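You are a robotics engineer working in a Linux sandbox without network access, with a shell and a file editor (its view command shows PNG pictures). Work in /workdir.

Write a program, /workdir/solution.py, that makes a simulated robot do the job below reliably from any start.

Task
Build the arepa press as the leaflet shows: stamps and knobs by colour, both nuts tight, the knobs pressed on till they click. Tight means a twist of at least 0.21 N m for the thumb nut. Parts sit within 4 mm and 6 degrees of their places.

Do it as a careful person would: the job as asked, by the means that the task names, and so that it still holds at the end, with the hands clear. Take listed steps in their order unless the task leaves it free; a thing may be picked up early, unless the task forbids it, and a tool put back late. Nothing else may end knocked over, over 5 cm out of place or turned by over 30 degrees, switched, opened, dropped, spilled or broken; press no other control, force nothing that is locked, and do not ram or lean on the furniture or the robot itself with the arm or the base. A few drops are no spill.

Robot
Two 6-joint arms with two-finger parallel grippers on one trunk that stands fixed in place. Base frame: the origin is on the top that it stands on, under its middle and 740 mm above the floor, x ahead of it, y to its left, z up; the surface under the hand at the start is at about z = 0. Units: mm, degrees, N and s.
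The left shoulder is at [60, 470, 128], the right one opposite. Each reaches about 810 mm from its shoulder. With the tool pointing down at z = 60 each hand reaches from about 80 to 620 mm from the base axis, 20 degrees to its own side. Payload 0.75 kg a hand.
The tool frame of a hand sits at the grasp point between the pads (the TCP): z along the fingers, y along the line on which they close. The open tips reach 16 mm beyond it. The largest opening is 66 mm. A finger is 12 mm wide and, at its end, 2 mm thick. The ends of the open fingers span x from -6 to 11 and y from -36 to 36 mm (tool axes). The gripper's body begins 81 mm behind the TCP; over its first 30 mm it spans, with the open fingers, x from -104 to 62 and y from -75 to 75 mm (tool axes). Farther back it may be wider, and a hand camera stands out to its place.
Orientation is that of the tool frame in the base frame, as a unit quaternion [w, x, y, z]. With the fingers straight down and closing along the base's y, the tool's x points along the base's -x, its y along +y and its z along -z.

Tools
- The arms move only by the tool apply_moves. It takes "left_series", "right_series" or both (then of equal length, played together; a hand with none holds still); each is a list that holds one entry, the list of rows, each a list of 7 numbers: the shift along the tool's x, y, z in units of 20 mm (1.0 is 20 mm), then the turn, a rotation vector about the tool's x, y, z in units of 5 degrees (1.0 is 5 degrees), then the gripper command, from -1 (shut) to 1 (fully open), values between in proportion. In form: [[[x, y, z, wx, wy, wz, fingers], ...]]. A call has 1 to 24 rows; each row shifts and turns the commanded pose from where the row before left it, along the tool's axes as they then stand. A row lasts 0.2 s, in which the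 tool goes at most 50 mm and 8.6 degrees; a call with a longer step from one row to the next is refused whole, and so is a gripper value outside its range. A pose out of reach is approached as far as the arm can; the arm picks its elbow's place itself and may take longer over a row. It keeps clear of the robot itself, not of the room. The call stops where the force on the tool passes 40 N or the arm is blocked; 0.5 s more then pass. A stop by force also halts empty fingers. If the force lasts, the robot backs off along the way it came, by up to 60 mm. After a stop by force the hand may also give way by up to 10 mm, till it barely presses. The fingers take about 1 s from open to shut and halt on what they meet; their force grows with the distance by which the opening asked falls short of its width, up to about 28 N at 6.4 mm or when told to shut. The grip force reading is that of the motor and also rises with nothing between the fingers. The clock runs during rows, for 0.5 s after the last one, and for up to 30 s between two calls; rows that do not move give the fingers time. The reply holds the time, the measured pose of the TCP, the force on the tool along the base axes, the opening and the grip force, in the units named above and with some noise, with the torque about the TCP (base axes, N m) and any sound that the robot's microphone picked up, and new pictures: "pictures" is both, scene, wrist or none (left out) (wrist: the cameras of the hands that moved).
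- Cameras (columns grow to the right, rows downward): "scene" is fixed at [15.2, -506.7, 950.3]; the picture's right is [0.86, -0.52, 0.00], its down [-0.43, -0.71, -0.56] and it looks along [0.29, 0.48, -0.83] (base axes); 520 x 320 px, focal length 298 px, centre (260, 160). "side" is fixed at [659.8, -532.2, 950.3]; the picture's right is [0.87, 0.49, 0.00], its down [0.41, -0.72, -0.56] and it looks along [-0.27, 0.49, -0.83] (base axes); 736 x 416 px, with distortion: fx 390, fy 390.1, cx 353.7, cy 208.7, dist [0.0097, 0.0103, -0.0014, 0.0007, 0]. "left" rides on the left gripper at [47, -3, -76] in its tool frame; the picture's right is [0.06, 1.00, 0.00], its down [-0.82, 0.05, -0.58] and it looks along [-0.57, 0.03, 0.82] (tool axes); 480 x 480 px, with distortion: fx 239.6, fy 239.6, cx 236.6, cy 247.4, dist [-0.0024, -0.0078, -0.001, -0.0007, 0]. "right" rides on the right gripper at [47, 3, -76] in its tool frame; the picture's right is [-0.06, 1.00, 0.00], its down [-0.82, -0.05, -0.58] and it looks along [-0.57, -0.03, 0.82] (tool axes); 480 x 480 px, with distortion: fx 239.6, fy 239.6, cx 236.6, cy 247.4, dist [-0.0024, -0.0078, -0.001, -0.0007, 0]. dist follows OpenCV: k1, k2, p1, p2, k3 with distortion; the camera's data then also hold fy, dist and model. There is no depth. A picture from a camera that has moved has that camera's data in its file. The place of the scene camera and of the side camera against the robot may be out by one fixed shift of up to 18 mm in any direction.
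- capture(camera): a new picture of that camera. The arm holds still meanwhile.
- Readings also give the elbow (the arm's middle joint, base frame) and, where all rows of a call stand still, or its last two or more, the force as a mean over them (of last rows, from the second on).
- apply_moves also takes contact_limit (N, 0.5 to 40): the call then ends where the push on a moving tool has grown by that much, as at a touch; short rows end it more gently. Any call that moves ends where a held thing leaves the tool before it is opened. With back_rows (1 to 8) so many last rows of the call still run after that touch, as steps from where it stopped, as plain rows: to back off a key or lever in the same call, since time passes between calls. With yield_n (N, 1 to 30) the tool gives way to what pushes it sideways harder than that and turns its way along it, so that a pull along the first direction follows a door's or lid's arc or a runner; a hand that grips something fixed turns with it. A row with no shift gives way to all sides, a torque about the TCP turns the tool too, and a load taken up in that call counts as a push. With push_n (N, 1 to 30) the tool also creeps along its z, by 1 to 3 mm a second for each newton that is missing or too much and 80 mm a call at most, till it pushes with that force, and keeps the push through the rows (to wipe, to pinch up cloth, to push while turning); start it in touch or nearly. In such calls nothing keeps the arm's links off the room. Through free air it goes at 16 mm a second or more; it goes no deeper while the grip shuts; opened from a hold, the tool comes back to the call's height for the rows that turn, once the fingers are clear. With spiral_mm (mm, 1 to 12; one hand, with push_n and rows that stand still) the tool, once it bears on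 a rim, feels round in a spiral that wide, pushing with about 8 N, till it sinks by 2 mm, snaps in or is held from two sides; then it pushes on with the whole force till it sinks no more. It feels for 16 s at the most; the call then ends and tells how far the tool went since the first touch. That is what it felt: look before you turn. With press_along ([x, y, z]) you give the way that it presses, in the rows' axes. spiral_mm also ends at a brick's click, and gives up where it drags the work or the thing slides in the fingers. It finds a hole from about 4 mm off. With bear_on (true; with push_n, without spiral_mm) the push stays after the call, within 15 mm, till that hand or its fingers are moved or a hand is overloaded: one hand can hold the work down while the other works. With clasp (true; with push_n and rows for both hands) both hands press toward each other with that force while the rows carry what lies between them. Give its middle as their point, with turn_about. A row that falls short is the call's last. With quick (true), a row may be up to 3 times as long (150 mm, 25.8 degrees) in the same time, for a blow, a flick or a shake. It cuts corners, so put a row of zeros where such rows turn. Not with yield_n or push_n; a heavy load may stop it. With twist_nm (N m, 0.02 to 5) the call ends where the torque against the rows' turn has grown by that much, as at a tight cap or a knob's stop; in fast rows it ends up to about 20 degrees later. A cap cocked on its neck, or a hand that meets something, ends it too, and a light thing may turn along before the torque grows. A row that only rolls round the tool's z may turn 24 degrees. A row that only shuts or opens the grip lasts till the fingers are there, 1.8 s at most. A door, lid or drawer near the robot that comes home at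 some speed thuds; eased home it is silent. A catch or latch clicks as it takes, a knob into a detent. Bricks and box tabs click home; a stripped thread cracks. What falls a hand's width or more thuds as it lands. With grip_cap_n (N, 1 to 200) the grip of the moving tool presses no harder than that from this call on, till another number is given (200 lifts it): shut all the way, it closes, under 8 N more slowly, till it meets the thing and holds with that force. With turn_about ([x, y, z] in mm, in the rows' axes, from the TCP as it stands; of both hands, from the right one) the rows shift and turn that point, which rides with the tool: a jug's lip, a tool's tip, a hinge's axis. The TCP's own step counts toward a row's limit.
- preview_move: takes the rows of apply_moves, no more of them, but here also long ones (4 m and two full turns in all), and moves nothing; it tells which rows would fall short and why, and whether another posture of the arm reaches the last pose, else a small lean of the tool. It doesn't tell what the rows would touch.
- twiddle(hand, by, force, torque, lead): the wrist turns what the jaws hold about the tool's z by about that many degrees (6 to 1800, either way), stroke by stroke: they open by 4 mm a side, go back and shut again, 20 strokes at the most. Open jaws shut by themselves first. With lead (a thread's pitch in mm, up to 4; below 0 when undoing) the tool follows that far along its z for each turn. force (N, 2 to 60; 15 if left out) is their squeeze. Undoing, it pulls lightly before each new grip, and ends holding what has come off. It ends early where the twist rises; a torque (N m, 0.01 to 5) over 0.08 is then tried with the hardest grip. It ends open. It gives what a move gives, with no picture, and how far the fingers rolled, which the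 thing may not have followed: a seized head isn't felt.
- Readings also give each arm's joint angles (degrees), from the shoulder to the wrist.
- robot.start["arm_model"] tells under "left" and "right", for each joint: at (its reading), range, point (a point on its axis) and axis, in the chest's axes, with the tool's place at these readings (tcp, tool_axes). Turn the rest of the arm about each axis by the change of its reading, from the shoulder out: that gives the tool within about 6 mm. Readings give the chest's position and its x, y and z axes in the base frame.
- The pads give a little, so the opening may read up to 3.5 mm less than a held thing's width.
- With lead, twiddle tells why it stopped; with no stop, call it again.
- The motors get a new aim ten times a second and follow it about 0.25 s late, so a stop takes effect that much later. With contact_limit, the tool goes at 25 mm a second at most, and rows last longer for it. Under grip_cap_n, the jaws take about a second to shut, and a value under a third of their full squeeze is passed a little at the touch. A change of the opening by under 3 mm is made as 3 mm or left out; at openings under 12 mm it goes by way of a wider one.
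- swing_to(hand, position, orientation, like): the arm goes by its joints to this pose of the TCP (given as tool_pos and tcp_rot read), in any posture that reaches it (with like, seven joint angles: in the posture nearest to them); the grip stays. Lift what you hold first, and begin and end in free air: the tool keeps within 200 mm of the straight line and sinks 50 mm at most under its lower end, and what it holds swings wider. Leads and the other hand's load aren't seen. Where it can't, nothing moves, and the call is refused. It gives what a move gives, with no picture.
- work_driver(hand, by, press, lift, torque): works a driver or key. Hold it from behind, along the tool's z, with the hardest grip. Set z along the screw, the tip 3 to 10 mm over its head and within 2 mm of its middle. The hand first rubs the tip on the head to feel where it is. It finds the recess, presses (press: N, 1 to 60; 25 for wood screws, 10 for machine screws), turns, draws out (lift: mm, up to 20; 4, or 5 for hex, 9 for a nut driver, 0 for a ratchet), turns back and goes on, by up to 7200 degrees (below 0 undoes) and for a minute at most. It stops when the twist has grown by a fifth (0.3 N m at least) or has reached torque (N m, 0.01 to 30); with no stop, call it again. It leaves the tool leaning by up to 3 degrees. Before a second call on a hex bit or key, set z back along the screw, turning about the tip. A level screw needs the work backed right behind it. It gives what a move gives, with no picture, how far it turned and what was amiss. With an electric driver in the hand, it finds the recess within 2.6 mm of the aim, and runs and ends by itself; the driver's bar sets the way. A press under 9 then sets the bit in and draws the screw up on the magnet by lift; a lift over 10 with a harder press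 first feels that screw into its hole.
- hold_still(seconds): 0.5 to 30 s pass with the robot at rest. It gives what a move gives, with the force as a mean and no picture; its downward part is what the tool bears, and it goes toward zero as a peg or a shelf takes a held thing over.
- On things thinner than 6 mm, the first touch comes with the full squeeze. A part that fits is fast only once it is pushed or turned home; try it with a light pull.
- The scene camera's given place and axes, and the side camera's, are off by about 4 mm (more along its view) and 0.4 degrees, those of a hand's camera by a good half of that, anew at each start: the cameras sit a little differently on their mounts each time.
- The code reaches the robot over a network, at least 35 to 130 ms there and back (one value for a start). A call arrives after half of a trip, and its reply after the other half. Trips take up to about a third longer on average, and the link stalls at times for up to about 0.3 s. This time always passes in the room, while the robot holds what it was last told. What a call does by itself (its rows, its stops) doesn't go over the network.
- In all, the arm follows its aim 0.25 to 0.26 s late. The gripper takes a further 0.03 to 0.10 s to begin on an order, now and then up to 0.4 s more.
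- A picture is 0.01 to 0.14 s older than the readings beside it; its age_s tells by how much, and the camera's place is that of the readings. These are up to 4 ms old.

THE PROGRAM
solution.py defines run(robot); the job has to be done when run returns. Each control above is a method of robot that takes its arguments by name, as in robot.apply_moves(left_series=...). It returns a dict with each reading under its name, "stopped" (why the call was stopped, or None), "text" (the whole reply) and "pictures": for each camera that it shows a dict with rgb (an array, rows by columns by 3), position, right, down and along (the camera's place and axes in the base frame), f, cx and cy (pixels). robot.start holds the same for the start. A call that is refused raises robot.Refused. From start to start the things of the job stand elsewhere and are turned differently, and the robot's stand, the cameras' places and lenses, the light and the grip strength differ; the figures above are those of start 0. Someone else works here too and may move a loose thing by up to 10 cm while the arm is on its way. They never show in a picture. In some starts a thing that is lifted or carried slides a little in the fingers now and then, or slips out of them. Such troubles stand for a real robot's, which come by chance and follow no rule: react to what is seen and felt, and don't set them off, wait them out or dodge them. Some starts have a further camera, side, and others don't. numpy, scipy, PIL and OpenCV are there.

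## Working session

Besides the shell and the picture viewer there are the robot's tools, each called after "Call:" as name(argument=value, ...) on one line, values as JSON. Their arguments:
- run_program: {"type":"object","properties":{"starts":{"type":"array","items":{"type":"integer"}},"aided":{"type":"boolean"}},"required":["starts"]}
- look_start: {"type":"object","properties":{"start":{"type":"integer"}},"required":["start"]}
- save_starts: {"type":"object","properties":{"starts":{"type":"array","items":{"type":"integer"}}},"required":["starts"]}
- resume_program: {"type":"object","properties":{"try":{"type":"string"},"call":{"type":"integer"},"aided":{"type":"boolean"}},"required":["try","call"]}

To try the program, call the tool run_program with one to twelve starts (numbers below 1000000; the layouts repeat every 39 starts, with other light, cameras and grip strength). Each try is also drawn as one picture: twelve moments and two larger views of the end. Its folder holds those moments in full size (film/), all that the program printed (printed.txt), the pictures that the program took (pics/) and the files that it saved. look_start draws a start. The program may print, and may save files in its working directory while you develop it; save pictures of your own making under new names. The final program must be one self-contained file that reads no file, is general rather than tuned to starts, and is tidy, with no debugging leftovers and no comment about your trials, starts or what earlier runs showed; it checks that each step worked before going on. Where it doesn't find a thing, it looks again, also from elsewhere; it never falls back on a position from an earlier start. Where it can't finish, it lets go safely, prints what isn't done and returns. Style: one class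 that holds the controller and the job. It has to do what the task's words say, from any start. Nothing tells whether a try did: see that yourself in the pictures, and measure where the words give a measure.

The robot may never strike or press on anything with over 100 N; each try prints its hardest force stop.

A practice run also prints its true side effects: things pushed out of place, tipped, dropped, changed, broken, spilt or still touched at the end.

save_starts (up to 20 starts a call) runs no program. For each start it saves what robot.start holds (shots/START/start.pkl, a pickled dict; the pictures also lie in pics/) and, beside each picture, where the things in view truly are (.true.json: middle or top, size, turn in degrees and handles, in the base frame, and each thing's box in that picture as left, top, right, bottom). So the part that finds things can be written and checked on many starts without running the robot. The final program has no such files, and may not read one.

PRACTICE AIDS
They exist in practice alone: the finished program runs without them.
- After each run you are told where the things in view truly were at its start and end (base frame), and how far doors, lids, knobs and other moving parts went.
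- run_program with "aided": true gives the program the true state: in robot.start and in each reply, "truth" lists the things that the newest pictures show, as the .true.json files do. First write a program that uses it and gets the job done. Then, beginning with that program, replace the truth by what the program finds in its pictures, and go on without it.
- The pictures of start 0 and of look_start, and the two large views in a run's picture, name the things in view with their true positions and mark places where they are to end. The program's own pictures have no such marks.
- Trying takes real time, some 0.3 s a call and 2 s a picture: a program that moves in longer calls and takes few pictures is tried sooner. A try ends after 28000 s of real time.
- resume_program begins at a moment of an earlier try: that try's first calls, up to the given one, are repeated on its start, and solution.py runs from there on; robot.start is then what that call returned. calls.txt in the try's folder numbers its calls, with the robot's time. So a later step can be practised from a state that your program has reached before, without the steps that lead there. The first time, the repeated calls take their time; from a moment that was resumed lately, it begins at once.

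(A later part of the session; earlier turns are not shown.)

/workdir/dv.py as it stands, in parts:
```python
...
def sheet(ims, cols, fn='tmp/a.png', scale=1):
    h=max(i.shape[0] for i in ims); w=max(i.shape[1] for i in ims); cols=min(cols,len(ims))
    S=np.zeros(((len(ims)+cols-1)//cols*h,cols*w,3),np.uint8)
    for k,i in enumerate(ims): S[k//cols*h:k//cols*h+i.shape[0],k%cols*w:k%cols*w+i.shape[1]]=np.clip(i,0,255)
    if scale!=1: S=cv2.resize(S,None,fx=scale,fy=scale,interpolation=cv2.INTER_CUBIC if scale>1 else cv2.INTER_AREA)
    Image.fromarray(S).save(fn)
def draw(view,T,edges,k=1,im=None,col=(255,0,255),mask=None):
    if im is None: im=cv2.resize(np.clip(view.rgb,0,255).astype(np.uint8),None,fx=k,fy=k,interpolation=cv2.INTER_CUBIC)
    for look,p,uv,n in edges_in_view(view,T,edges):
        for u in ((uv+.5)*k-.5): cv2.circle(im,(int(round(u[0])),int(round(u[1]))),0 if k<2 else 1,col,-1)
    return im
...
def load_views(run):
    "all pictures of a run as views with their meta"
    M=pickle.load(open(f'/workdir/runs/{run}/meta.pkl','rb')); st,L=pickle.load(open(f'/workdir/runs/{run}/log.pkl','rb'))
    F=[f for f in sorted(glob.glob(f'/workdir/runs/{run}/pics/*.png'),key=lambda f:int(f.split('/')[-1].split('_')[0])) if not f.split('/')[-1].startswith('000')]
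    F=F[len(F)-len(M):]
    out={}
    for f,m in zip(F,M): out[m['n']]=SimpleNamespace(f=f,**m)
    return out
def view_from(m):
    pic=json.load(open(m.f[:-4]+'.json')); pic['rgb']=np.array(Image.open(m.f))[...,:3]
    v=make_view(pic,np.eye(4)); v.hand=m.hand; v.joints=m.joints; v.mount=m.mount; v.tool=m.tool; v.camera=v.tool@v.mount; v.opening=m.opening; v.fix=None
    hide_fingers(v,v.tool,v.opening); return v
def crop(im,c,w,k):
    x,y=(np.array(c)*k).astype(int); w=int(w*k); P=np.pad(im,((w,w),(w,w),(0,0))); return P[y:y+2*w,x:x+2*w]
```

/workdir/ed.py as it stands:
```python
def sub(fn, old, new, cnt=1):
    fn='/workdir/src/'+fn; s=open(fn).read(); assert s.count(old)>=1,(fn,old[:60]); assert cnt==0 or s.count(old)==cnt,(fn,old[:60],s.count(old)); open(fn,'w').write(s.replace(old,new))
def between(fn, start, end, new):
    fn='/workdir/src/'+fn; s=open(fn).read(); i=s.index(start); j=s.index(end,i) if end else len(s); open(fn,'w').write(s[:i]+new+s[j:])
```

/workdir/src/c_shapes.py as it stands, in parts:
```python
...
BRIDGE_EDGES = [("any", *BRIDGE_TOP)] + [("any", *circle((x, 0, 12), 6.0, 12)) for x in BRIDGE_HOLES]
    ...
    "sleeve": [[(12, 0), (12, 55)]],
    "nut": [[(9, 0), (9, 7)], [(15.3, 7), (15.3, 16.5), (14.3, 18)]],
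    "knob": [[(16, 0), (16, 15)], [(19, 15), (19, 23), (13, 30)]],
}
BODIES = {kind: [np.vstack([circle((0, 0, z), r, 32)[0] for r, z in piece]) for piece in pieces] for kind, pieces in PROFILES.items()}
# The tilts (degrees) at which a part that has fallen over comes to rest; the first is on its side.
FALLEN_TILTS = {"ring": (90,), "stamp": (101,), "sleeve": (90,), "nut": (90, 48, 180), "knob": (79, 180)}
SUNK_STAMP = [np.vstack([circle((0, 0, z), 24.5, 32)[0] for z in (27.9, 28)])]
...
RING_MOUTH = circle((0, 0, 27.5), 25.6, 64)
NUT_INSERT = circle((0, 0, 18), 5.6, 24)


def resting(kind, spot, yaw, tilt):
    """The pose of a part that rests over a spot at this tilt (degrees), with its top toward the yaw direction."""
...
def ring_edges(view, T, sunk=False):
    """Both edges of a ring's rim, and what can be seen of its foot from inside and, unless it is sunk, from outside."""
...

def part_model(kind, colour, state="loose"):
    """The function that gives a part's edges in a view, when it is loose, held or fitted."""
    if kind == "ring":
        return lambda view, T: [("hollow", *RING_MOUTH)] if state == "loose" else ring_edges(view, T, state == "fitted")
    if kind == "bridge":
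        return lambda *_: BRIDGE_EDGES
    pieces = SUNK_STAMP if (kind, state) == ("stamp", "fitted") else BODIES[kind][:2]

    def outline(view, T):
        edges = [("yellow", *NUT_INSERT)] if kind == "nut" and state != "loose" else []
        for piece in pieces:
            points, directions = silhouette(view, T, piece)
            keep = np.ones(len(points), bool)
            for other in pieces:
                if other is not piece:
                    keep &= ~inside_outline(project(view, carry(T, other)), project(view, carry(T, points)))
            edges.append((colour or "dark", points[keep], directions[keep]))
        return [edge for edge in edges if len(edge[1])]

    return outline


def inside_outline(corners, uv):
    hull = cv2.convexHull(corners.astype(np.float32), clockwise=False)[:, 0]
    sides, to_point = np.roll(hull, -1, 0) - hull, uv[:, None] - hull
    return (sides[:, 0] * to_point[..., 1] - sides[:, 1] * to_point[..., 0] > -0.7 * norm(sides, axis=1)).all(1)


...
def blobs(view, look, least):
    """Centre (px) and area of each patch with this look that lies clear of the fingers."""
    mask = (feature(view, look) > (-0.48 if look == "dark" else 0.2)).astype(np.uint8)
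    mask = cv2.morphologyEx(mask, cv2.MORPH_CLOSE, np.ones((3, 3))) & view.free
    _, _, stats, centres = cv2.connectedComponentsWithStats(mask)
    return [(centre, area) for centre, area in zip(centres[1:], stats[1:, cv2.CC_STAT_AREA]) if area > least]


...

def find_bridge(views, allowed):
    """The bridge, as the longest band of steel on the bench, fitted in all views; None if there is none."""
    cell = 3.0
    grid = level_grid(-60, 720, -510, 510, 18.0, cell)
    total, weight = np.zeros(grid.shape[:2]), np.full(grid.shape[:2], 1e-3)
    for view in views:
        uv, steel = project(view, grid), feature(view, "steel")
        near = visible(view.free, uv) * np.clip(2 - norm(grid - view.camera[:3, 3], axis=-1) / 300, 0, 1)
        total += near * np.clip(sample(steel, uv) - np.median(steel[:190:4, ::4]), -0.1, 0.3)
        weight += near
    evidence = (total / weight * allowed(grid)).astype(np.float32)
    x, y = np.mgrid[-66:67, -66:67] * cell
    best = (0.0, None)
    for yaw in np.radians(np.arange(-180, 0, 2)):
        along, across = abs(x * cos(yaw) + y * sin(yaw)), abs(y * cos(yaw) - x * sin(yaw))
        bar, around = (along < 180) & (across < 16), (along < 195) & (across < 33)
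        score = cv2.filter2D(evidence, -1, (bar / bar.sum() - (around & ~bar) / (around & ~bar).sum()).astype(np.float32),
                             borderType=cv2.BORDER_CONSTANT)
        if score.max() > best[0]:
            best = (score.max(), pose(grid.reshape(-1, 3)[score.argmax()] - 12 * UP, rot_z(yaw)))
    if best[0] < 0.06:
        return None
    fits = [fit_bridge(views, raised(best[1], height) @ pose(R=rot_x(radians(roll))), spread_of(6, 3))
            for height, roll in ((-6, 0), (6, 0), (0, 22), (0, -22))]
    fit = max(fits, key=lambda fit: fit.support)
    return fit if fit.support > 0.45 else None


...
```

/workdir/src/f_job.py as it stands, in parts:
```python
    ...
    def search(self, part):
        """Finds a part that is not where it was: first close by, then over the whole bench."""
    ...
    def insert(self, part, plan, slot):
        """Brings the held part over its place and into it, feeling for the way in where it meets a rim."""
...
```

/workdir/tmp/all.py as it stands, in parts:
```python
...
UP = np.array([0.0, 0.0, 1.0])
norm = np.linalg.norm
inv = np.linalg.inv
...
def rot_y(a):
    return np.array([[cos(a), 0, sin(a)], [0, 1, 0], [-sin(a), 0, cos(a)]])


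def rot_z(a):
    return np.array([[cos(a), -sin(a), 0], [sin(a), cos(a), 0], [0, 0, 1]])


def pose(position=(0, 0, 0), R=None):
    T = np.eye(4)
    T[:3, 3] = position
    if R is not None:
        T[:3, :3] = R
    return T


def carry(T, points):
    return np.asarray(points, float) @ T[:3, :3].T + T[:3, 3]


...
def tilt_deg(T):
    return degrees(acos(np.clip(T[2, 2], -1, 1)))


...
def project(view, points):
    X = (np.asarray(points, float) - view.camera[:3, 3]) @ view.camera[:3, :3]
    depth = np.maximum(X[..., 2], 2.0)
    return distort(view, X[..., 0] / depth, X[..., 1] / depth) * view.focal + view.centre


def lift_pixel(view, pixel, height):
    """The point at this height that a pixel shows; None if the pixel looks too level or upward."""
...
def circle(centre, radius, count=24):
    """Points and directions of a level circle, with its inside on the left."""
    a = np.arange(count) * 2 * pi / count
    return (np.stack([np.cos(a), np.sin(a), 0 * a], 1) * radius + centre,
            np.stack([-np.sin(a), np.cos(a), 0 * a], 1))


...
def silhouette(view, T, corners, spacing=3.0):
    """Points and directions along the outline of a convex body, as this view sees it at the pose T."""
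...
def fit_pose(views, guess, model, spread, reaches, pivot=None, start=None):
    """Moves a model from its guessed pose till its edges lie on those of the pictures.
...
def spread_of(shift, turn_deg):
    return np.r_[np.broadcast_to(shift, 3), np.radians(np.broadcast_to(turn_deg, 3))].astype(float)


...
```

Call:
run_program(starts=[24,25,26,27,28,29], aided=true)

```text
start 24: the program ran to its end; ended at 628 s after 315 calls; force stops 0; side effects: none; picture: runs/020_start24/film.png
truly, at the start (base frame, mm): arepa press bed middle [412.0, -78.0, 52.0], turned -82.0 degrees; mould ring middle [654.0, -355.0, 14.0], turned 76.0 degrees; yellow dough stamp middle [190.0, -382.0, 56.0], turned 9.0 degrees; mould ring middle [173.0, 275.0, 14.0], turned -175.0 degrees; red dough stamp middle [400.0, 321.0, 56.0], turned 30.0 degrees; mould ring middle [344.0, -320.0, 14.0], turned 98.0 degrees; green dough stamp middle [344.0, -509.0, 56.0], turned 89.0 degrees; mould ring middle [251.0, 149.0, 14.0], turned -88.0 degrees; blue dough stamp middle [485.0, 279.0, 56.0], turned -144.0 degrees; guide bridge middle [201.0, -64.0, 14.0], turned -60.0 degrees; spacer sleeve middle [553.0, 97.0, 28.0], turned -130.0 degrees; spacer sleeve middle [539.0, -31.0, 28.0], turned -83.0 degrees; yellow palm knob middle [721.0, 264.0, 15.0], turned 32.0 degrees; red palm knob middle [541.0, -509.0, 15.0], turned -171.0 degrees; green palm knob middle [479.0, 193.0, 15.0], turned -45.0 degrees; blue palm knob middle [471.0, -346.0, 15.0], turned -153.0 degrees
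truly, at the end (base frame, mm): arepa press bed middle [412.0, -78.0, 52.0], turned -82.0 degrees; mould ring middle [654.0, -355.0, 14.0], turned 76.0 degrees; yellow dough stamp middle [266.0, -491.0, 15.0], turned 44.0 degrees; mould ring middle [173.0, 275.0, 14.0], turned -175.0 degrees; red dough stamp middle [275.0, 336.0, 15.0], turned 99.0 degrees; mould ring middle [283.0, -401.0, 14.0], turned -179.0 degrees; green dough stamp middle [344.0, -509.0, 56.0], turned 89.0 degrees; mould ring middle [251.0, 149.0, 14.0], turned -88.0 degrees; blue dough stamp middle [485.0, 280.0, 56.0], turned -143.0 degrees; guide bridge middle [201.0, -64.0, 14.0], turned -60.0 degrees; spacer sleeve middle [563.0, 125.0, 28.0], turned 173.0 degrees; spacer sleeve middle [574.0, -91.0, 11.0], turned -152.0 degrees; yellow palm knob middle [600.0, 192.0, 18.0], turned -22.0 degrees; red palm knob middle [385.0, -454.0, 15.0], turned -164.0 degrees; green palm knob middle [530.0, 215.0, 18.0], turned 76.0 degrees; blue palm knob middle [395.0, -388.0, 15.0], turned -153.0 degrees
all steps done

start 25: the program ran to its end; ended at 650 s after 328 calls; force stops 0; side effects: none; picture: runs/020_start25/film.png
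truly, at the start (base frame, mm): arepa press bed middle [411.0, 24.0, 52.0], turned -92.0 degrees; mould ring middle [339.0, -205.0, 14.0], turned 1.0 degrees; yellow dough stamp middle [163.0, -347.0, 56.0], turned 180.0 degrees; mould ring middle [268.0, 372.0, 14.0], turned -89.0 degrees; red dough stamp middle [279.0, 265.0, 56.0], turned 138.0 degrees; mould ring middle [482.0, -338.0, 14.0], turned 94.0 degrees; green dough stamp middle [255.0, -437.0, 56.0], turned 38.0 degrees; mould ring middle [485.0, 300.0, 14.0], turned 6.0 degrees; blue dough stamp middle [404.0, 300.0, 56.0], turned -122.0 degrees; guide bridge middle [229.0, 9.0, 14.0], turned -64.0 degrees; spacer sleeve middle [553.0, 370.0, 28.0], turned 90.0 degrees; spacer sleeve middle [416.0, -380.0, 28.0], turned -158.0 degrees; yellow palm knob middle [566.0, 234.0, 15.0], turned 108.0 degrees; red palm knob middle [595.0, -363.0, 15.0], turned -130.0 degrees; green palm knob middle [549.0, 100.0, 15.0], turned 56.0 degrees; blue palm knob middle [557.0, -274.0, 15.0], turned 139.0 degrees
truly, at the end (base frame, mm): arepa press bed middle [411.0, 24.0, 52.0], turned -92.0 degrees; mould ring middle [339.0, -205.0, 14.0], turned 1.0 degrees; yellow dough stamp middle [211.0, -289.0, 15.0], turned 132.0 degrees; mould ring middle [268.0, 372.0, 14.0], turned -89.0 degrees; red dough stamp middle [151.0, 273.0, 15.0], turned 73.0 degrees; mould ring middle [481.0, -337.0, 14.0], turned 93.0 degrees; green dough stamp middle [255.0, -437.0, 56.0], turned 38.0 degrees; mould ring middle [453.0, 305.0, 14.0], turned 11.0 degrees; blue dough stamp middle [402.0, 300.0, 56.0], turned -123.0 degrees; guide bridge middle [229.0, 9.0, 14.0], turned -64.0 degrees; spacer sleeve middle [497.0, 354.0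, 11.0], turned -114.0 degrees; spacer sleeve middle [379.0, -313.0, 11.0], turned -163.0 degrees; yellow palm knob middle [507.0, 151.0, 18.0], turned 162.0 degrees; red palm knob middle [529.0, -367.0, 15.0], turned 7.0 degrees; green palm knob middle [538.0, 240.0, 18.0], turned -172.0 degrees; blue palm knob middle [492.0, -216.0, 15.0], turned 174.0 degrees
all steps done

start 26: the program ran to its end; ended at 654 s after 323 calls; force stops 0; side effects: none; picture: runs/020_start26/film.png
truly, at the start (base frame, mm): arepa press bed middle [409.0, 1.0, 52.0], turned -96.0 degrees; mould ring middle [259.0, -307.0, 14.0], turned 152.0 degrees; yellow dough stamp middle [164.0, -354.0, 56.0], turned -115.0 degrees; mould ring middle [261.0, 140.0, 14.0], turned -88.0 degrees; red dough stamp middle [119.0, 301.0, 56.0], turned -56.0 degrees; mould ring middle [620.0, -302.0, 14.0], turned 79.0 degrees; green dough stamp middle [361.0, -305.0, 56.0], turned -100.0 degrees; mould ring middle [353.0, 253.0, 14.0], turned 160.0 degrees; blue dough stamp middle [329.0, 350.0, 56.0], turned -57.0 degrees; guide bridge middle [161.0, -93.0, 6.0], turned 94.0 degrees; spacer sleeve middle [522.0, 291.0, 28.0], turned -146.0 degrees; spacer sleeve middle [256.0, -180.0, 28.0], turned -44.0 degrees; yellow palm knob middle [616.0, 244.0, 15.0], turned 28.0 degrees; red palm knob middle [510.0, -339.0, 15.0], turned 74.0 degrees; green palm knob middle [540.0, 124.0, 15.0], turned -74.0 degrees; blue palm knob middle [484.0, -258.0, 15.0], turned 74.0 degrees
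truly, at the end (base frame, mm): arepa press bed middle [409.0, 1.0, 52.0], turned -96.0 degrees; mould ring middle [198.0, -408.0, 14.0], turned 132.0 degrees; yellow dough stamp middle [148.0, -370.0, 56.0], turned -119.0 degrees; mould ring middle [261.0, 140.0, 14.0], turned -88.0 degrees; red dough stamp middle [249.0, 344.0, 15.0], turned -81.0 degrees; mould ring middle [620.0, -302.0, 14.0], turned 79.0 degrees; green dough stamp middle [361.0, -305.0, 56.0], turned -100.0 degrees; mould ring middle [353.0, 253.0, 14.0], turned 160.0 degrees; blue dough stamp middle [329.0, 350.0, 56.0], turned -57.0 degrees; guide bridge middle [161.0, -93.0, 6.0], turned 94.0 degrees; spacer sleeve middle [465.0, 250.0, 11.0], turned 132.0 degrees; spacer sleeve middle [285.0, -225.0, 11.0], turned -150.0 degrees; yellow palm knob middle [499.0, 176.0, 15.0], turned 27.0 degrees; red palm knob middle [468.0, -323.0, 18.0], turned 46.0 degrees; green palm knob middle [584.0, 162.0, 18.0], turned -174.0 degrees; blue palm knob middle [325.0, -218.0, 18.0], turned -63.0 degrees
all steps done

start 27: the program ran to its end; ended at 659 s after 329 calls; force stops 0; side effects: none; picture: runs/020_start27/film.png
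truly, at the start (base frame, mm): arepa press bed middle [393.0, -98.0, 52.0], turned -93.0 degrees; mould ring middle [213.0, -425.0, 14.0], turned 155.0 degrees; yellow dough stamp middle [353.0, -524.0, 56.0], turned -19.0 degrees; mould ring middle [525.0, 8.0, 14.0], turned 165.0 degrees; red dough stamp middle [237.0, 283.0, 56.0], turned 71.0 degrees; mould ring middle [316.0, -398.0, 14.0], turned -76.0 degrees; green dough stamp middle [477.0, -514.0, 56.0], turned 34.0 degrees; mould ring middle [201.0, -71.0, 14.0], turned 35.0 degrees; blue dough stamp middle [425.0, 340.0, 56.0], turned -96.0 degrees; guide bridge middle [285.0, -120.0, 18.0], turned -90.0 degrees; spacer sleeve middle [655.0, 247.0, 28.0], turned 78.0 degrees; spacer sleeve middle [397.0, -372.0, 28.0], turned -177.0 degrees; yellow palm knob middle [528.0, 281.0, 15.0], turned -90.0 degrees; red palm knob middle [591.0, -428.0, 15.0], turned 128.0 degrees; green palm knob middle [482.0, 181.0, 15.0], turned 66.0 degrees; blue palm knob middle [511.0, -343.0, 15.0], turned 33.0 degrees
truly, at the end (base frame, mm): arepa press bed middle [393.0, -98.0, 52.0], turned -93.0 degrees; mould ring middle [213.0, -425.0, 14.0], turned 155.0 degrees; yellow dough stamp middle [304.0, -416.0, 34.0], turned 1.0 degrees; mould ring middle [519.0, -11.0, 14.0], turned 169.0 degrees; red dough stamp middle [107.0, 322.0, 15.0], turned 75.0 degrees; mould ring middle [316.0, -394.0, 14.0], turned -77.0 degrees; green dough stamp middle [478.0, -517.0, 56.0], turned 37.0 degrees; mould ring middle [201.0, -71.0, 14.0], turned 35.0 degrees; blue dough stamp middle [425.0, 340.0, 56.0], turned -96.0 degrees; guide bridge middle [285.0, -120.0, 18.0], turned -90.0 degrees; spacer sleeve middle [731.0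, 210.0, 11.0], turned 119.0 degrees; spacer sleeve middle [326.0, -331.0, 11.0], turned 38.0 degrees; yellow palm knob middle [440.0, 102.0, 18.0], turned 101.0 degrees; red palm knob middle [442.0, -384.0, 18.0], turned -22.0 degrees; green palm knob middle [313.0, 248.0, 15.0], turned 59.0 degrees; blue palm knob middle [431.0, -486.0, 18.0], turned -21.0 degrees
all steps done

start 28: the program ran to its end; ended at 646 s after 327 calls; force stops 0; side effects: none; picture: runs/020_start28/film.png
truly, at the start (base frame, mm): arepa press bed middle [381.0, 28.0, 52.0], turned -88.0 degrees; mould ring middle [261.0, -156.0, 14.0], turned -5.0 degrees; yellow dough stamp middle [72.0, -318.0, 56.0], turned 128.0 degrees; mould ring middle [236.0, 271.0, 14.0], turned -90.0 degrees; red dough stamp middle [180.0, 363.0, 56.0], turned -97.0 degrees; mould ring middle [315.0, -445.0, 14.0], turned 84.0 degrees; green dough stamp middle [380.0, -274.0, 56.0], turned 177.0 degrees; mould ring middle [77.0, 295.0, 14.0], turned -176.0 degrees; blue dough stamp middle [293.0, 388.0, 56.0], turned 47.0 degrees; guide bridge middle [181.0, 57.0, 16.0], turned 62.0 degrees; spacer sleeve middle [437.0, 481.0, 28.0], turned 2.0 degrees; spacer sleeve middle [281.0, -347.0, 28.0], turned -74.0 degrees; yellow palm knob middle [380.0, 268.0, 15.0], turned 105.0 degrees; red palm knob middle [344.0, -369.0, 15.0], turned -51.0 degrees; green palm knob middle [481.0, 283.0, 15.0], turned -68.0 degrees; blue palm knob middle [504.0, -138.0, 15.0], turned 154.0 degrees
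truly, at the end (base frame, mm): 
all steps done

start 29: the program ran to its end; ended at 633 s after 308 calls; force stops 0; side effects: none; picture: runs/020_start29/film.png
truly, at the start (base frame, mm): arepa press bed middle [400.0, -88.0, 52.0], turned -85.0 degrees; mould ring middle [161.0, -233.0, 14.0], turned -36.0 degrees; yellow dough stamp middle [185.0, -331.0, 56.0], turned -59.0 degrees; mould ring middle [258.0, 123.0, 14.0], turned -17.0 degrees; red dough stamp middle [287.0, 294.0, 56.0], turned 115.0 degrees; mould ring middle [591.0, -104.0, 14.0], turned -84.0 degrees; green dough stamp middle [341.0, -416.0, 56.0], turned 158.0 degrees; mould ring middle [399.0, 161.0, 14.0], turned -70.0 degrees; blue dough stamp middle [442.0, 299.0, 56.0], turned -11.0 degrees; guide bridge middle [275.0, -138.0, 18.0], turned -88.0 degrees; spacer sleeve middle [386.0, 234.0, 28.0], turned -43.0 degrees; spacer sleeve middle [476.0, -334.0, 28.0], turned -12.0 degrees; yellow palm knob middle [521.0, 322.0, 15.0], turned 95.0 degrees; red palm knob middle [413.0, -481.0, 15.0], turned 163.0 degrees; green palm knob middle [538.0, 179.0, 15.0], turned -68.0 degrees; blue palm knob middle [556.0, -358.0, 15.0], turned 125.0 degrees
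truly, at the end (base frame, mm): arepa press bed middle [400.0, -88.0, 52.0], turned -85.0 degrees; mould ring middle [161.0, -233.0, 14.0], turned -36.0 degrees; yellow dough stamp middle [225.0, -283.0, 15.0], turned -35.0 degrees; mould ring middle [258.0, 123.0, 14.0], turned -17.0 degrees; red dough stamp middle [299.0, 424.0, 15.0], turned -166.0 degrees; mould ring middle [596.0, -115.0, 14.0], turned -72.0 degrees; green dough stamp middle [341.0, -416.0, 56.0], turned 158.0 degrees; mould ring middle [399.0, 161.0, 14.0], turned -70.0 degrees; blue dough stamp middle [437.0, 298.0, 56.0], turned -11.0 degrees; guide bridge middle [275.0, -138.0, 18.0], turned -88.0 degrees; spacer sleeve middle [404.0, 312.0, 11.0], turned -19.0 degrees; spacer sleeve middle [486.0, -389.0, 11.0], turned 8.0 degrees; yellow palm knob middle [527.0, 306.0, 15.0], turned 60.0 degrees; red palm knob middle [409.0, -444.0, 18.0], turned 179.0 degrees; green palm knob middle [626.0, 198.0, 15.0], turned -71.0 degrees; blue palm knob middle [450.0, -364.0, 18.0], turned 93.0 degrees
all steps done
```

```bash
cd /workdir && python - <<'E'
import re,glob,collections,numpy as np
np.set_printoptions(suppress=True,precision=1)
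C=collections.defaultdict(list)
for f in sorted(glob.glob('/workdir/runs/020_*/notes.txt')):
    out=[]
    for l in open(f):
        m=re.search(r'close_in ([\d.]+) (\d) \[(.*)\]',l)
        if m: C[m[1],m[2]].append(list(map(float,m[3].split())))
        m=re.search(r'RELEASE (\w+) (\w+) (\S+) (\S+) \[(.*)\]',l)
        if m: spot=np.array(list(map(float,m[5].split()))); out.append(f'| {m[1]}{m[3]}')
        m=re.search(r'FELL (.*)',l)
        if m: t=eval(m[1]); out.append(f"t{t['tilt']} d{np.linalg.norm(np.array(t['centre'][:2])-spot[:2]):.0f}")
        if 'TROUBLE' in l or 'no take' in l or 'Error' in l: out.append(l.strip()[:90])
    print(f[-12:-10],' '.join(out))
for k,v in sorted(C.items()): v=np.array(v); print(k,len(v),'mean',v.mean(0),'sd',v.std(0),'max',abs(v).max(0))
E
```

```text
24 | knob0 t79 d135 | knob0 | knob0 t74 d55 | sleeve60 t0 d131 t90 d66 | sleeve0 t0 d2 | nut0 | nut0 | stamp0 t102 d126 | stamp0 t102 d118 | ring0 t180 d96
25 | knob0 t74 d104 | knob0 t180 d70 | knob60 t74 d134 | sleeve0 t90 d72 | sleeve0 t90 d54 | nut45 | nut0 | stamp45 t102 d75 | stamp0 t102 d125 | ring0 t0 d25
26 | knob60 t0 d132 | knob0 t79 d41 | knob45 t74 d60 | knob0 | sleeve0 t90 d67 | sleeve0 t90 d47 | nut0 | nut0 | stamp45 t0 d23 | stamp0 t102 d131 | ring45 t141 d126
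27 | knob0 | knob0 t74 d147 | knob0 | knob0 | sleeve0 t90 d74 | sleeve0 t90 d82 | nut0 | nut0 | stamp0 t79 d112 | stamp0 t102 d133 | ring0 t0 d11
28 | knob0 t180 d77 | knob0 | knob0 t74 d145 | knob0 t79 d133 | sleeve0 t90 d78 | sleeve45 | nut0 | nut45 | stamp45 t0 d17 | stamp45 t102 d74 | ring45 t179 d122
29 | knob0 t0 d17 | knob0 t74 d31 | knob0 t79 d100 | sleeve0 t90 d53 | sleeve0 t90 d77 | nut0 | nut0 | stamp45 t102 d60 | stamp0 t102 d123 | ring0 t0 d11
('0.0', '0') 63 mean [-0.3  0.1  0.1] sd [1.1 1.1 1.1] max [3.7 3.  3.3]
('0.0', '1') 17 mean [ 0.2 -0.2  0.2] sd [1.6 1.2 1.2] max [3.3 3.  2.9]
('0.0', '2') 8 mean [-0.7 -0.1  0.8] sd [1.8 0.9 1.9] max [3.  1.4 5.6]
('22.0', '0') 63 mean [ 0.4 -0.3  0.8] sd [1.5 1.3 1.6] max [4.9 3.4 6.8]
('22.0', '1') 17 mean [0.2 0.1 0.2] sd [1.4 1.9 1.3] max [3.  5.3 3.4]
('22.0', '2') 6 mean [ 0.5  0.7 -0.5] sd [0.8 0.9 1. ] max [2.2 1.7 1.9]
```

```bash
cd /workdir && cat > f1.py <<'E'
from dv import *
M=load_views('020_start26'); V=[m for m in M.values() if m.step==200]
ims=[np.clip(view_from(V[i]).rgb,0,255)[:330] for i in (0,3,4,14,17,18)]
sheet(ims,3)
E
python f1.py
```

```text
(no output)
```

View /workdir/tmp/a.png

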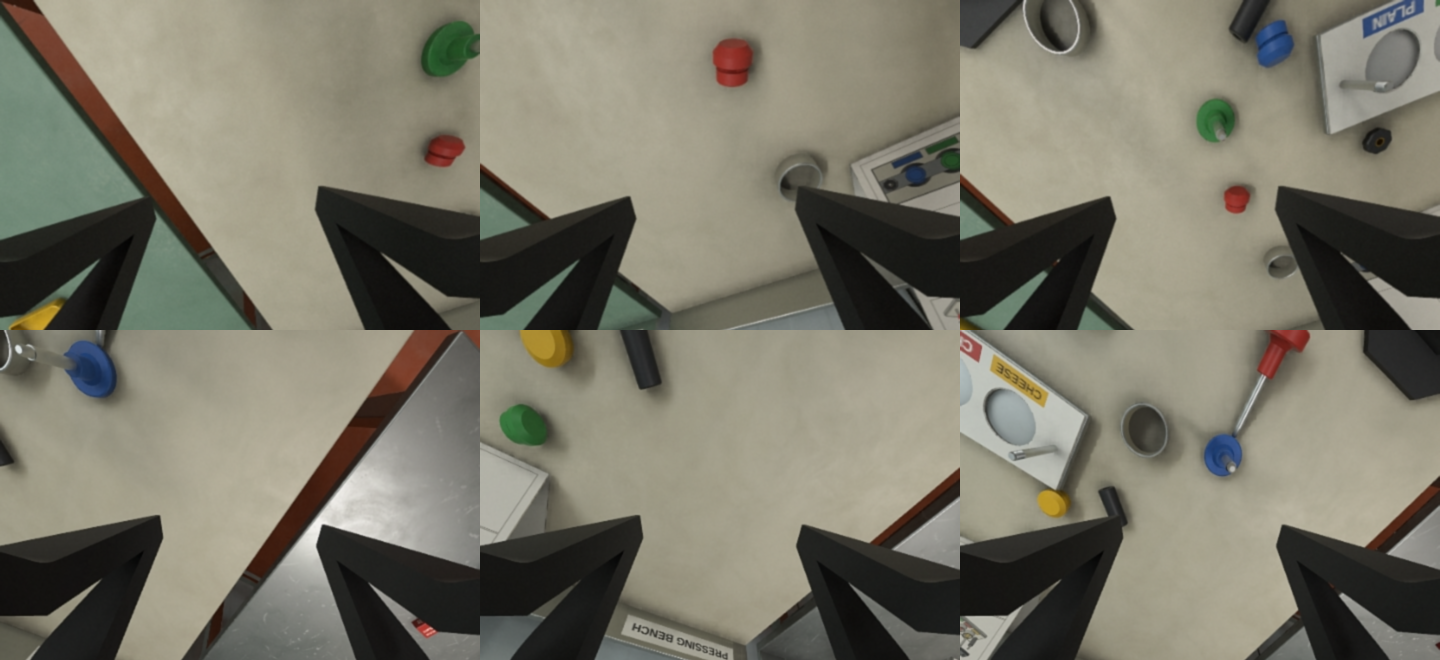

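```bash
cd /workdir && cat > f2.py <<'E'
from dv import *
ims={'knob':[],'nut':[]}
for s in range(24,30):
    M=load_views(f'020_start{s}'); best={}
    for m in M.values():
        if m.step<100: continue
        v=view_from(m)
        B=[t for t in m.truth if 'bed' in t['name']]
        for t in m.truth:
            if 'knob' in t['name'] and t['tilt']>20 and B:
                D=m.bed@inv(pose(B[0]['centre'],rot_z(radians(B[0]['yaw'])))@pose((0,2,-52))); c=carry(D,t['centre']); uv=project(v,c); d=norm(c-v.camera[:3,3])
                if 40<uv[0]<440 and 40<uv[1]<170 and d<best.get(t['name'],(400,))[0]: best[t['name']]=(d,v,uv,t['tilt'])
        if m.step==200 or m.tag=='look_at':
            for c,a in blobs(v,'dark',250):
                p=lift_pixel(v,c,9)
                if p is not None and c[1]<170 and 40<c[0]<440 and c[1]>30 and m.step>=105 and m.step!=200:
                    d=norm(p-v.camera[:3,3]); A=a*(d/240)**2; key=tuple(np.round(p[:2]/60))
                    if 450<A<950 and d<best.get(key,(400,))[0]: best[key]=(d,v,c,-1)
    for k,(d,v,uv,tl) in best.items():
        w=30*240/d; im=cv2.resize(crop(np.clip(v.rgb*(1 if tl>0 else 2.2),0,255).astype(np.uint8),uv,w,1),(150,150),interpolation=cv2.INTER_CUBIC)
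        cv2.putText(im,f'{s} {tl}',(2,12),0,.45,(255,255,255)); ims['knob' if tl>0 else 'nut'].append(im)
sheet(ims['knob'][:20]+ims['nut'][:20],10)
E
python f2.py
```

```text
(no output)
```

View /workdir/tmp/a.png

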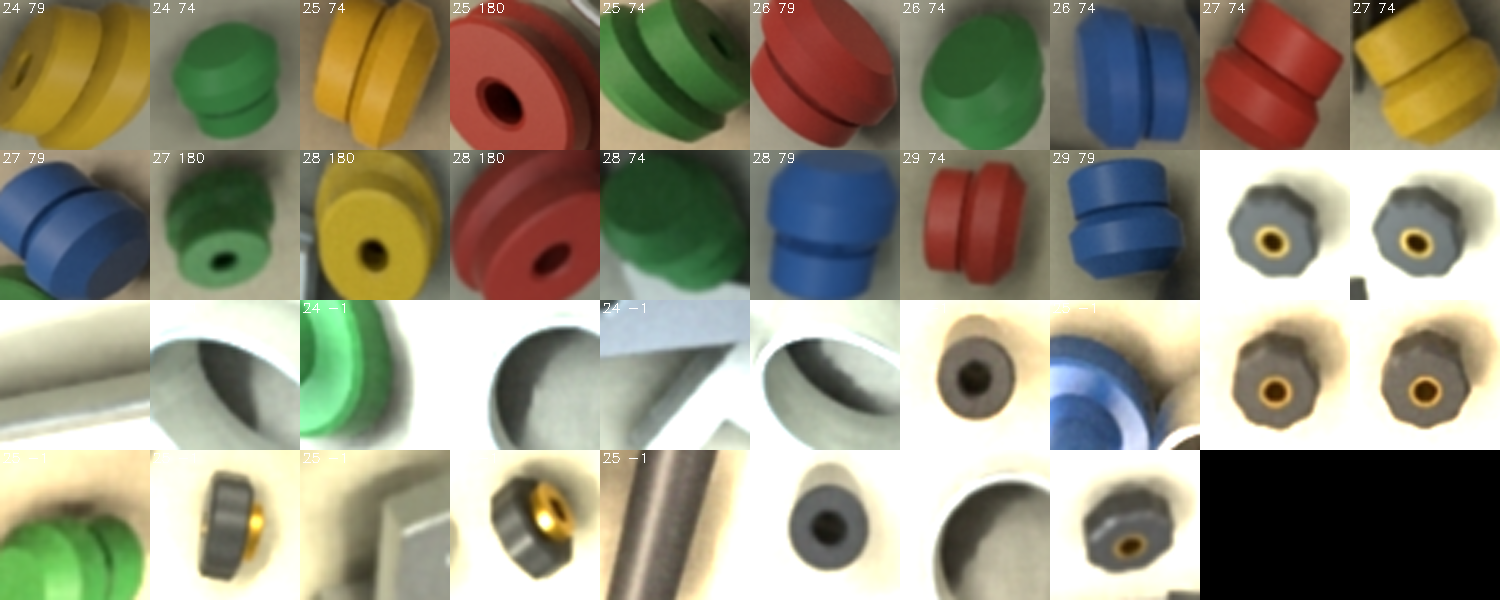

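```bash
cd /workdir && python - <<'E'
import sys; sys.path.insert(0,'/workdir')
from ed import *
c='c_shapes.py'
sub(c,'''    "nut": [[(9, 0), (9, 7)], [(15.3, 7), (15.3, 16.5), (14.3, 18)]],
    "knob": [[(16, 0), (16, 15)], [(19, 15), (19, 23), (13, 30)]],''','''    "nut": [[(14.3, 4), (15.3, 5.5), (15.3, 16), (14.3, 17.5)], [(9, 0), (9, 4)]],
    "knob": [[(16, 0), (16, 12)], [(15, 12), (19, 16), (19, 23), (13, 30)]],''')
sub(c,'''"nut": (90, 48, 180), "knob": (79, 180)}''','''"nut": (90, 180), "knob": (76, 180)}''')
sub(c,'''NUT_INSERT = circle((0, 0, 18), 5.6, 24)''','''NUT_INSERT = circle((0, 0, 18), 5.6, 24)
# What shows only from below, as (look, points, directions): the nut's brass boss and the knob's hole.
UNDERSIDES = {kind: (look, points, -directions) for kind, look, (points, directions) in (
    ("nut", "yellow", circle((0, 0, 0), 8.5, 30)), ("knob", "dark", circle((0, 0, 0), 4.5, 24)))}''')
between(c,'def part_model(','def inside_outline(','''def part_model(kind, colour, state="loose"):
    """The function that gives a part's edges in a view, when it is loose, fallen, held or fitted."""
    if kind == "ring":
        return lambda view, T: [("hollow", *RING_MOUTH)] if state == "loose" else ring_edges(view, T, state == "fitted")
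    if kind == "bridge":
        return lambda *_: BRIDGE_EDGES
    pieces = SUNK_STAMP if (kind, state) == ("stamp", "fitted") else BODIES[kind] if state == "fallen" else BODIES[kind][:2]
    looks = {"nut": ("dark", "yellow"), "stamp": (colour, colour, "any")}.get(kind, [colour or "dark"] * 2)

    def outline(view, T):
        eye = carry(inv(T), view.camera[:3, 3])
        edges = [("yellow", *NUT_INSERT)] if kind == "nut" and state != "loose" and eye[2] > 0.5 * norm(eye) else []
        if kind in UNDERSIDES and eye[2] < -0.4 * norm(eye):
            edges.append(UNDERSIDES[kind])
        for look, piece in zip(looks, pieces):
            points, directions = silhouette(view, T, piece)
            keep = np.ones(len(points), bool)
            for other in pieces:
                if other is not piece:
                    keep &= ~inside_outline(project(view, carry(T, other)), project(view, carry(T, points)))
            edges.append((look, points[keep], directions[keep]))
        return [edge for edge in edges if len(edge[1])]

    return outline


''')
sub(c,'''def find_bridge(''','''def patches(view, kind, colour):
    """Centres (px) of the patches that have about the size of this part, whichever way it lies, with their places on the bench."""
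    extent = np.ptp(np.vstack(BODIES[kind][:2]), axis=0)
    found = []
    for centre, area in blobs(view, colour or "dark", 40):
        point = lift_pixel(view, centre, 18.0)
        if point is not None and norm(point - view.camera[:3, 3]) < 480:
            depth = (point - view.camera[:3, 3]) @ view.camera[:3, 2]
            size = area * (depth / view.focal[0]) ** 2 * depth / norm(point - view.camera[:3, 3])
            if 0.28 < size / (extent[0] * extent.max()) < 1.4:
                found.append((centre, point))
    return found


def stray_spots(views, kind, colour):
    """Places where several of the views show a patch like this part; those seen most often come first."""
    points = np.array([point for view in views for _, point in patches(view, kind, colour)]).reshape(-1, 3)
    spots = []
    while len(points):
        near = norm(points[:, None] - points, axis=2) < 22
        group = near[near.sum(1).argmax()]
        spots.append(points[group].mean(0))
        points = points[~group]
    return spots


def fit_stray(views, kind, colour, spot):
    """Fits a part that lies any way up near a spot, in close views from several sides. None if they don't show it."""
    system, aim, showing = np.diag([1e-3, 1e-3, 0.01]), np.array([1e-3, 1e-3, 0.01]) * spot, []
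    for view in views:
        centre, point = min(patches(view, kind, colour), key=lambda patch: norm(patch[1] - spot), default=(None, None))
        if centre is not None and norm(point - spot) < 35:
            ray = (point - view.camera[:3, 3]) / norm(point - view.camera[:3, 3])
            across = np.eye(3) - np.outer(ray, ray)
            system, aim, showing = system + across, aim + across @ point, showing + [view]
    if len(showing) < 2:
        return None
    middle, own_middle = np.linalg.solve(system, aim), UP * np.vstack(BODIES[kind][:2])[:, 2].mean()
    model, spread = part_model(kind, colour, "fallen"), spread_of(5, 12)

    def merit(fit):
        return fit.count * (fit.support - 0.55)

    turns = [rot_z(radians(yaw)) @ rot_y(radians(tilt)) for tilt in (0, 45, 80, 105, 140, 180) for yaw in range(0, 360, 20 if tilt % 180 else 360)]
    rough = [fit_pose(showing, pose(middle - R @ own_middle, R), model, spread, (6, 3), middle) for R in turns]
    fits = [fit_pose(showing, fit.pose, model, spread, (4, 3, 2), middle) for fit in sorted(rough, key=merit)[-6:] + [rough[0], rough[-1]]]
    for fit in fits:
        singly = [fit_pose([view], fit.pose, model, spread_of(1.0, 0.1), (2.5, 2), middle) for view in showing]
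        fit.support = sum(one.count * one.support for one in singly) / max(1, sum(one.count for one in singly))
    best = max(fits, key=merit)
    best.others = fits
    return best if best.support > 0.3 else None


def find_bridge(''')
E
cat > f3.py <<'E'
from dv import *
ims=[]
for s in map(int,sys.argv[1:]):
    M=list(load_views(f'020_start{s}').values()); 
    rel=[l.split() for l in open(f'runs/020_start{s}/notes.txt') if 'RELEASE' in l]
    for r in rel:
        kind,col=r[2],(None if r[3]=='None' else r[3]); n=int(r[0])
        if kind=='ring': continue
        ms=[m for m in M if m.n>n][:3]; ms=[m for m in ms if m.step==ms[0].step]; V=[view_from(m) for m in ms]
        spot=np.array(' '.join(r[6:]).strip('[]').split(),float)
        others=[p.pose[:3,3] for p in ms[0].parts if norm(p.pose[:2,3]-spot[:2])>1 and (p.colour==col or col is None)]
        S=[p for p in stray_spots(V,kind,col) if all(norm((p-o)[:2])>28 for o in others) and norm((p-spot)[:2])<220 and (abs(carry(inv(ms[0].bed),p)[:2])>(185,55)).any()]
        t0=time.time(); F=[f for f in (fit_stray(V,kind,col,p) for p in S[:3]) if f]
        if not F: print(s,kind,col,'none',len(S)); continue
        f=max(F,key=lambda f:f.support); c=carry(f.pose,UP*np.vstack(BODIES[kind])[:,2].max()/2)
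        B=[t for m in ms for t in m.truth if 'bed' in t['name']] or [t for m in M for t in m.truth if 'bed' in t['name']]
        D=ms[0].bed@inv(pose(B[0]['centre'],rot_z(radians(B[0]['yaw'])))@pose((0,2,-52)))
        T=[(round(norm(carry(D,t['centre'])-c),1),t['tilt']) for m in ms[::-1] for t in m.truth if kind in t['name'] and (col or '') in t['name']]
        alt=[o for o in f.others if abs(o.pose[:3,2]@f.pose[:3,2] if kind=='sleeve' else max(0,o.pose[:3,2]@f.pose[:3,2]))<.8]
        print(s,kind,col,f'tilt {tilt_deg(f.pose):.0f} low {carry(f.pose,np.vstack(BODIES[kind]))[:,2].min():.1f} n {f.count} sup {f.support:.2f} alt {max([o.support for o in alt],default=0):.2f}',min(T,default=None),f'{time.time()-t0:.0f}s')
        v=min(V,key=lambda v:norm(project(v,c)-(240,120))); uv=project(v,c)
        im=draw(v,f.pose,part_model(kind,col,'fallen')(v,f.pose),2); ims.append(cv2.resize(crop(im,uv,60 if kind=='stamp' else 35,2),(140,140)))
sheet(ims,9,fn=f'tmp/a{sys.argv[1]}.png')
E
(python f3.py 24 25 26 > tmp/o1 2>&1 & python f3.py 27 28 29 > tmp/o2 2>&1; wait); cat tmp/o1 tmp/o2 | sed 's/np.float64//'
```

```text
24 knob yellow tilt 76 low -2.1 n 112 sup 0.98 alt 0.71 ((1.6), 79) 1s
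24 knob red none 2
24 knob green tilt 73 low -2.8 n 130 sup 0.92 alt 0.67 ((1.4), 74) 1s
24 sleeve None tilt 92 low -0.9 n 172 sup 0.95 alt 0.21 ((1.4), 90) 1s
24 sleeve None tilt 1 low -0.8 n 154 sup 0.95 alt 0.28 ((1.4), 0) 1s
24 nut None none 3
24 nut None tilt 124 low -5.0 n 93 sup 0.39 alt 0.30 None 1s
24 stamp yellow none 1
24 stamp red tilt 109 low -14.0 n 280 sup 0.53 alt 0.18 ((8.8), 102) 1s
25 knob yellow tilt 71 low -2.1 n 143 sup 0.94 alt 0.55 ((1.5), 74) 1s
25 knob red tilt 179 low 0.4 n 244 sup 0.95 alt 0.59 ((4.1), 180) 1s
25 knob green tilt 74 low -1.7 n 93 sup 0.99 alt 0.56 ((2.5), 74) 1s
25 sleeve None tilt 89 low -0.8 n 185 sup 0.99 alt 0.19 ((3.7), 90) 1s
25 sleeve None tilt 95 low -6.0 n 209 sup 0.64 alt 0.16 ((3.9), 90) 1s
25 nut None tilt 6 low -0.0 n 176 sup 0.89 alt 0.58 None 1s
25 nut None tilt 91 low -0.1 n 132 sup 0.87 alt 0.39 None 1s
25 stamp yellow none 1
25 stamp red tilt 103 low -2.8 n 252 sup 0.77 alt 0.21 ((2.7), 102) 1s
26 knob yellow tilt 2 low 3.9 n 84 sup 0.99 alt 0.76 ((5.2), 0) 1s
26 knob red tilt 81 low -0.1 n 162 sup 0.96 alt 0.43 ((1.8), 79) 1s
26 knob green tilt 74 low 0.4 n 134 sup 1.00 alt 0.69 ((3.0), 74) 1s
26 knob blue none 1
26 sleeve None tilt 96 low -2.4 n 208 sup 0.93 alt 0.63 ((2.7), 90) 1s
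26 sleeve None tilt 88 low -1.2 n 189 sup 0.96 alt 0.18 ((2.2), 90) 1s
26 nut None tilt 3 low 1.2 n 221 sup 0.91 alt 0.67 None 1s
26 nut None tilt 4 low 1.4 n 158 sup 0.99 alt 0.62 None 2s
26 stamp yellow none 1
26 stamp red none 1
27 knob yellow none 1
27 knob red none 1
27 knob green none 1
27 knob blue none 2
27 sleeve None tilt 90 low -1.5 n 207 sup 0.98 alt 0.29 ((0.9), 90) 1s
27 sleeve None tilt 92 low -1.8 n 126 sup 1.00 alt 0.39 ((2.5), 90) 1s
27 nut None tilt 16 low -7.1 n 119 sup 0.69 alt 0.63 None 1s
27 nut None tilt 168 low -2.2 n 177 sup 0.75 alt 0.66 None 2s
27 stamp yellow tilt 78 low -0.7 n 324 sup 0.68 alt 0.43 ((4.1), 79) 1s
27 stamp red tilt 108 low -11.8 n 255 sup 0.45 alt 0.25 ((4.7), 102) 1s
28 knob yellow tilt 179 low -1.1 n 236 sup 0.90 alt 0.72 ((1.2), 180) 1s
28 knob red tilt 179 low -0.4 n 114 sup 1.00 alt 0.89 ((2.1), 180) 1s
28 knob green none 1
28 knob blue none 1
28 sleeve None tilt 90 low -1.8 n 192 sup 0.95 alt 0.22 ((1.3), 90) 1s
28 sleeve None tilt 88 low -2.1 n 113 sup 0.96 alt 0.48 ((1.2), 90) 1s
28 nut None tilt 1 low 0.0 n 125 sup 0.99 alt 0.64 None 1s
28 nut None tilt 3 low -0.2 n 71 sup 1.00 alt 0.73 None 1s
28 stamp yellow none 1
28 stamp red none 1
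29 knob yellow tilt 2 low -1.1 n 131 sup 1.00 alt 0.42 ((2.4), 0) 1s
29 knob red tilt 75 low -1.2 n 141 sup 0.96 alt 0.61 ((1.1), 74) 1s
29 knob blue tilt 83 low 0.2 n 125 sup 0.83 alt 0.40 ((0.9), 79) 1s
29 sleeve None tilt 90 low -0.2 n 179 sup 0.93 alt 0.15 ((1.2), 90) 1s
29 sleeve None tilt 95 low -3.9 n 192 sup 0.89 alt 0.24 ((3.0), 90) 1s
29 nut None tilt 30 low 1.5 n 161 sup 0.91 alt 0.59 None 1s
29 nut None tilt 92 low 0.3 n 136 sup 0.90 alt 0.33 None 1s
29 stamp yellow none 1
29 stamp red tilt 103 low -2.7 n 297 sup 0.81 alt 0.40 ((3.9), 102) 2s
```

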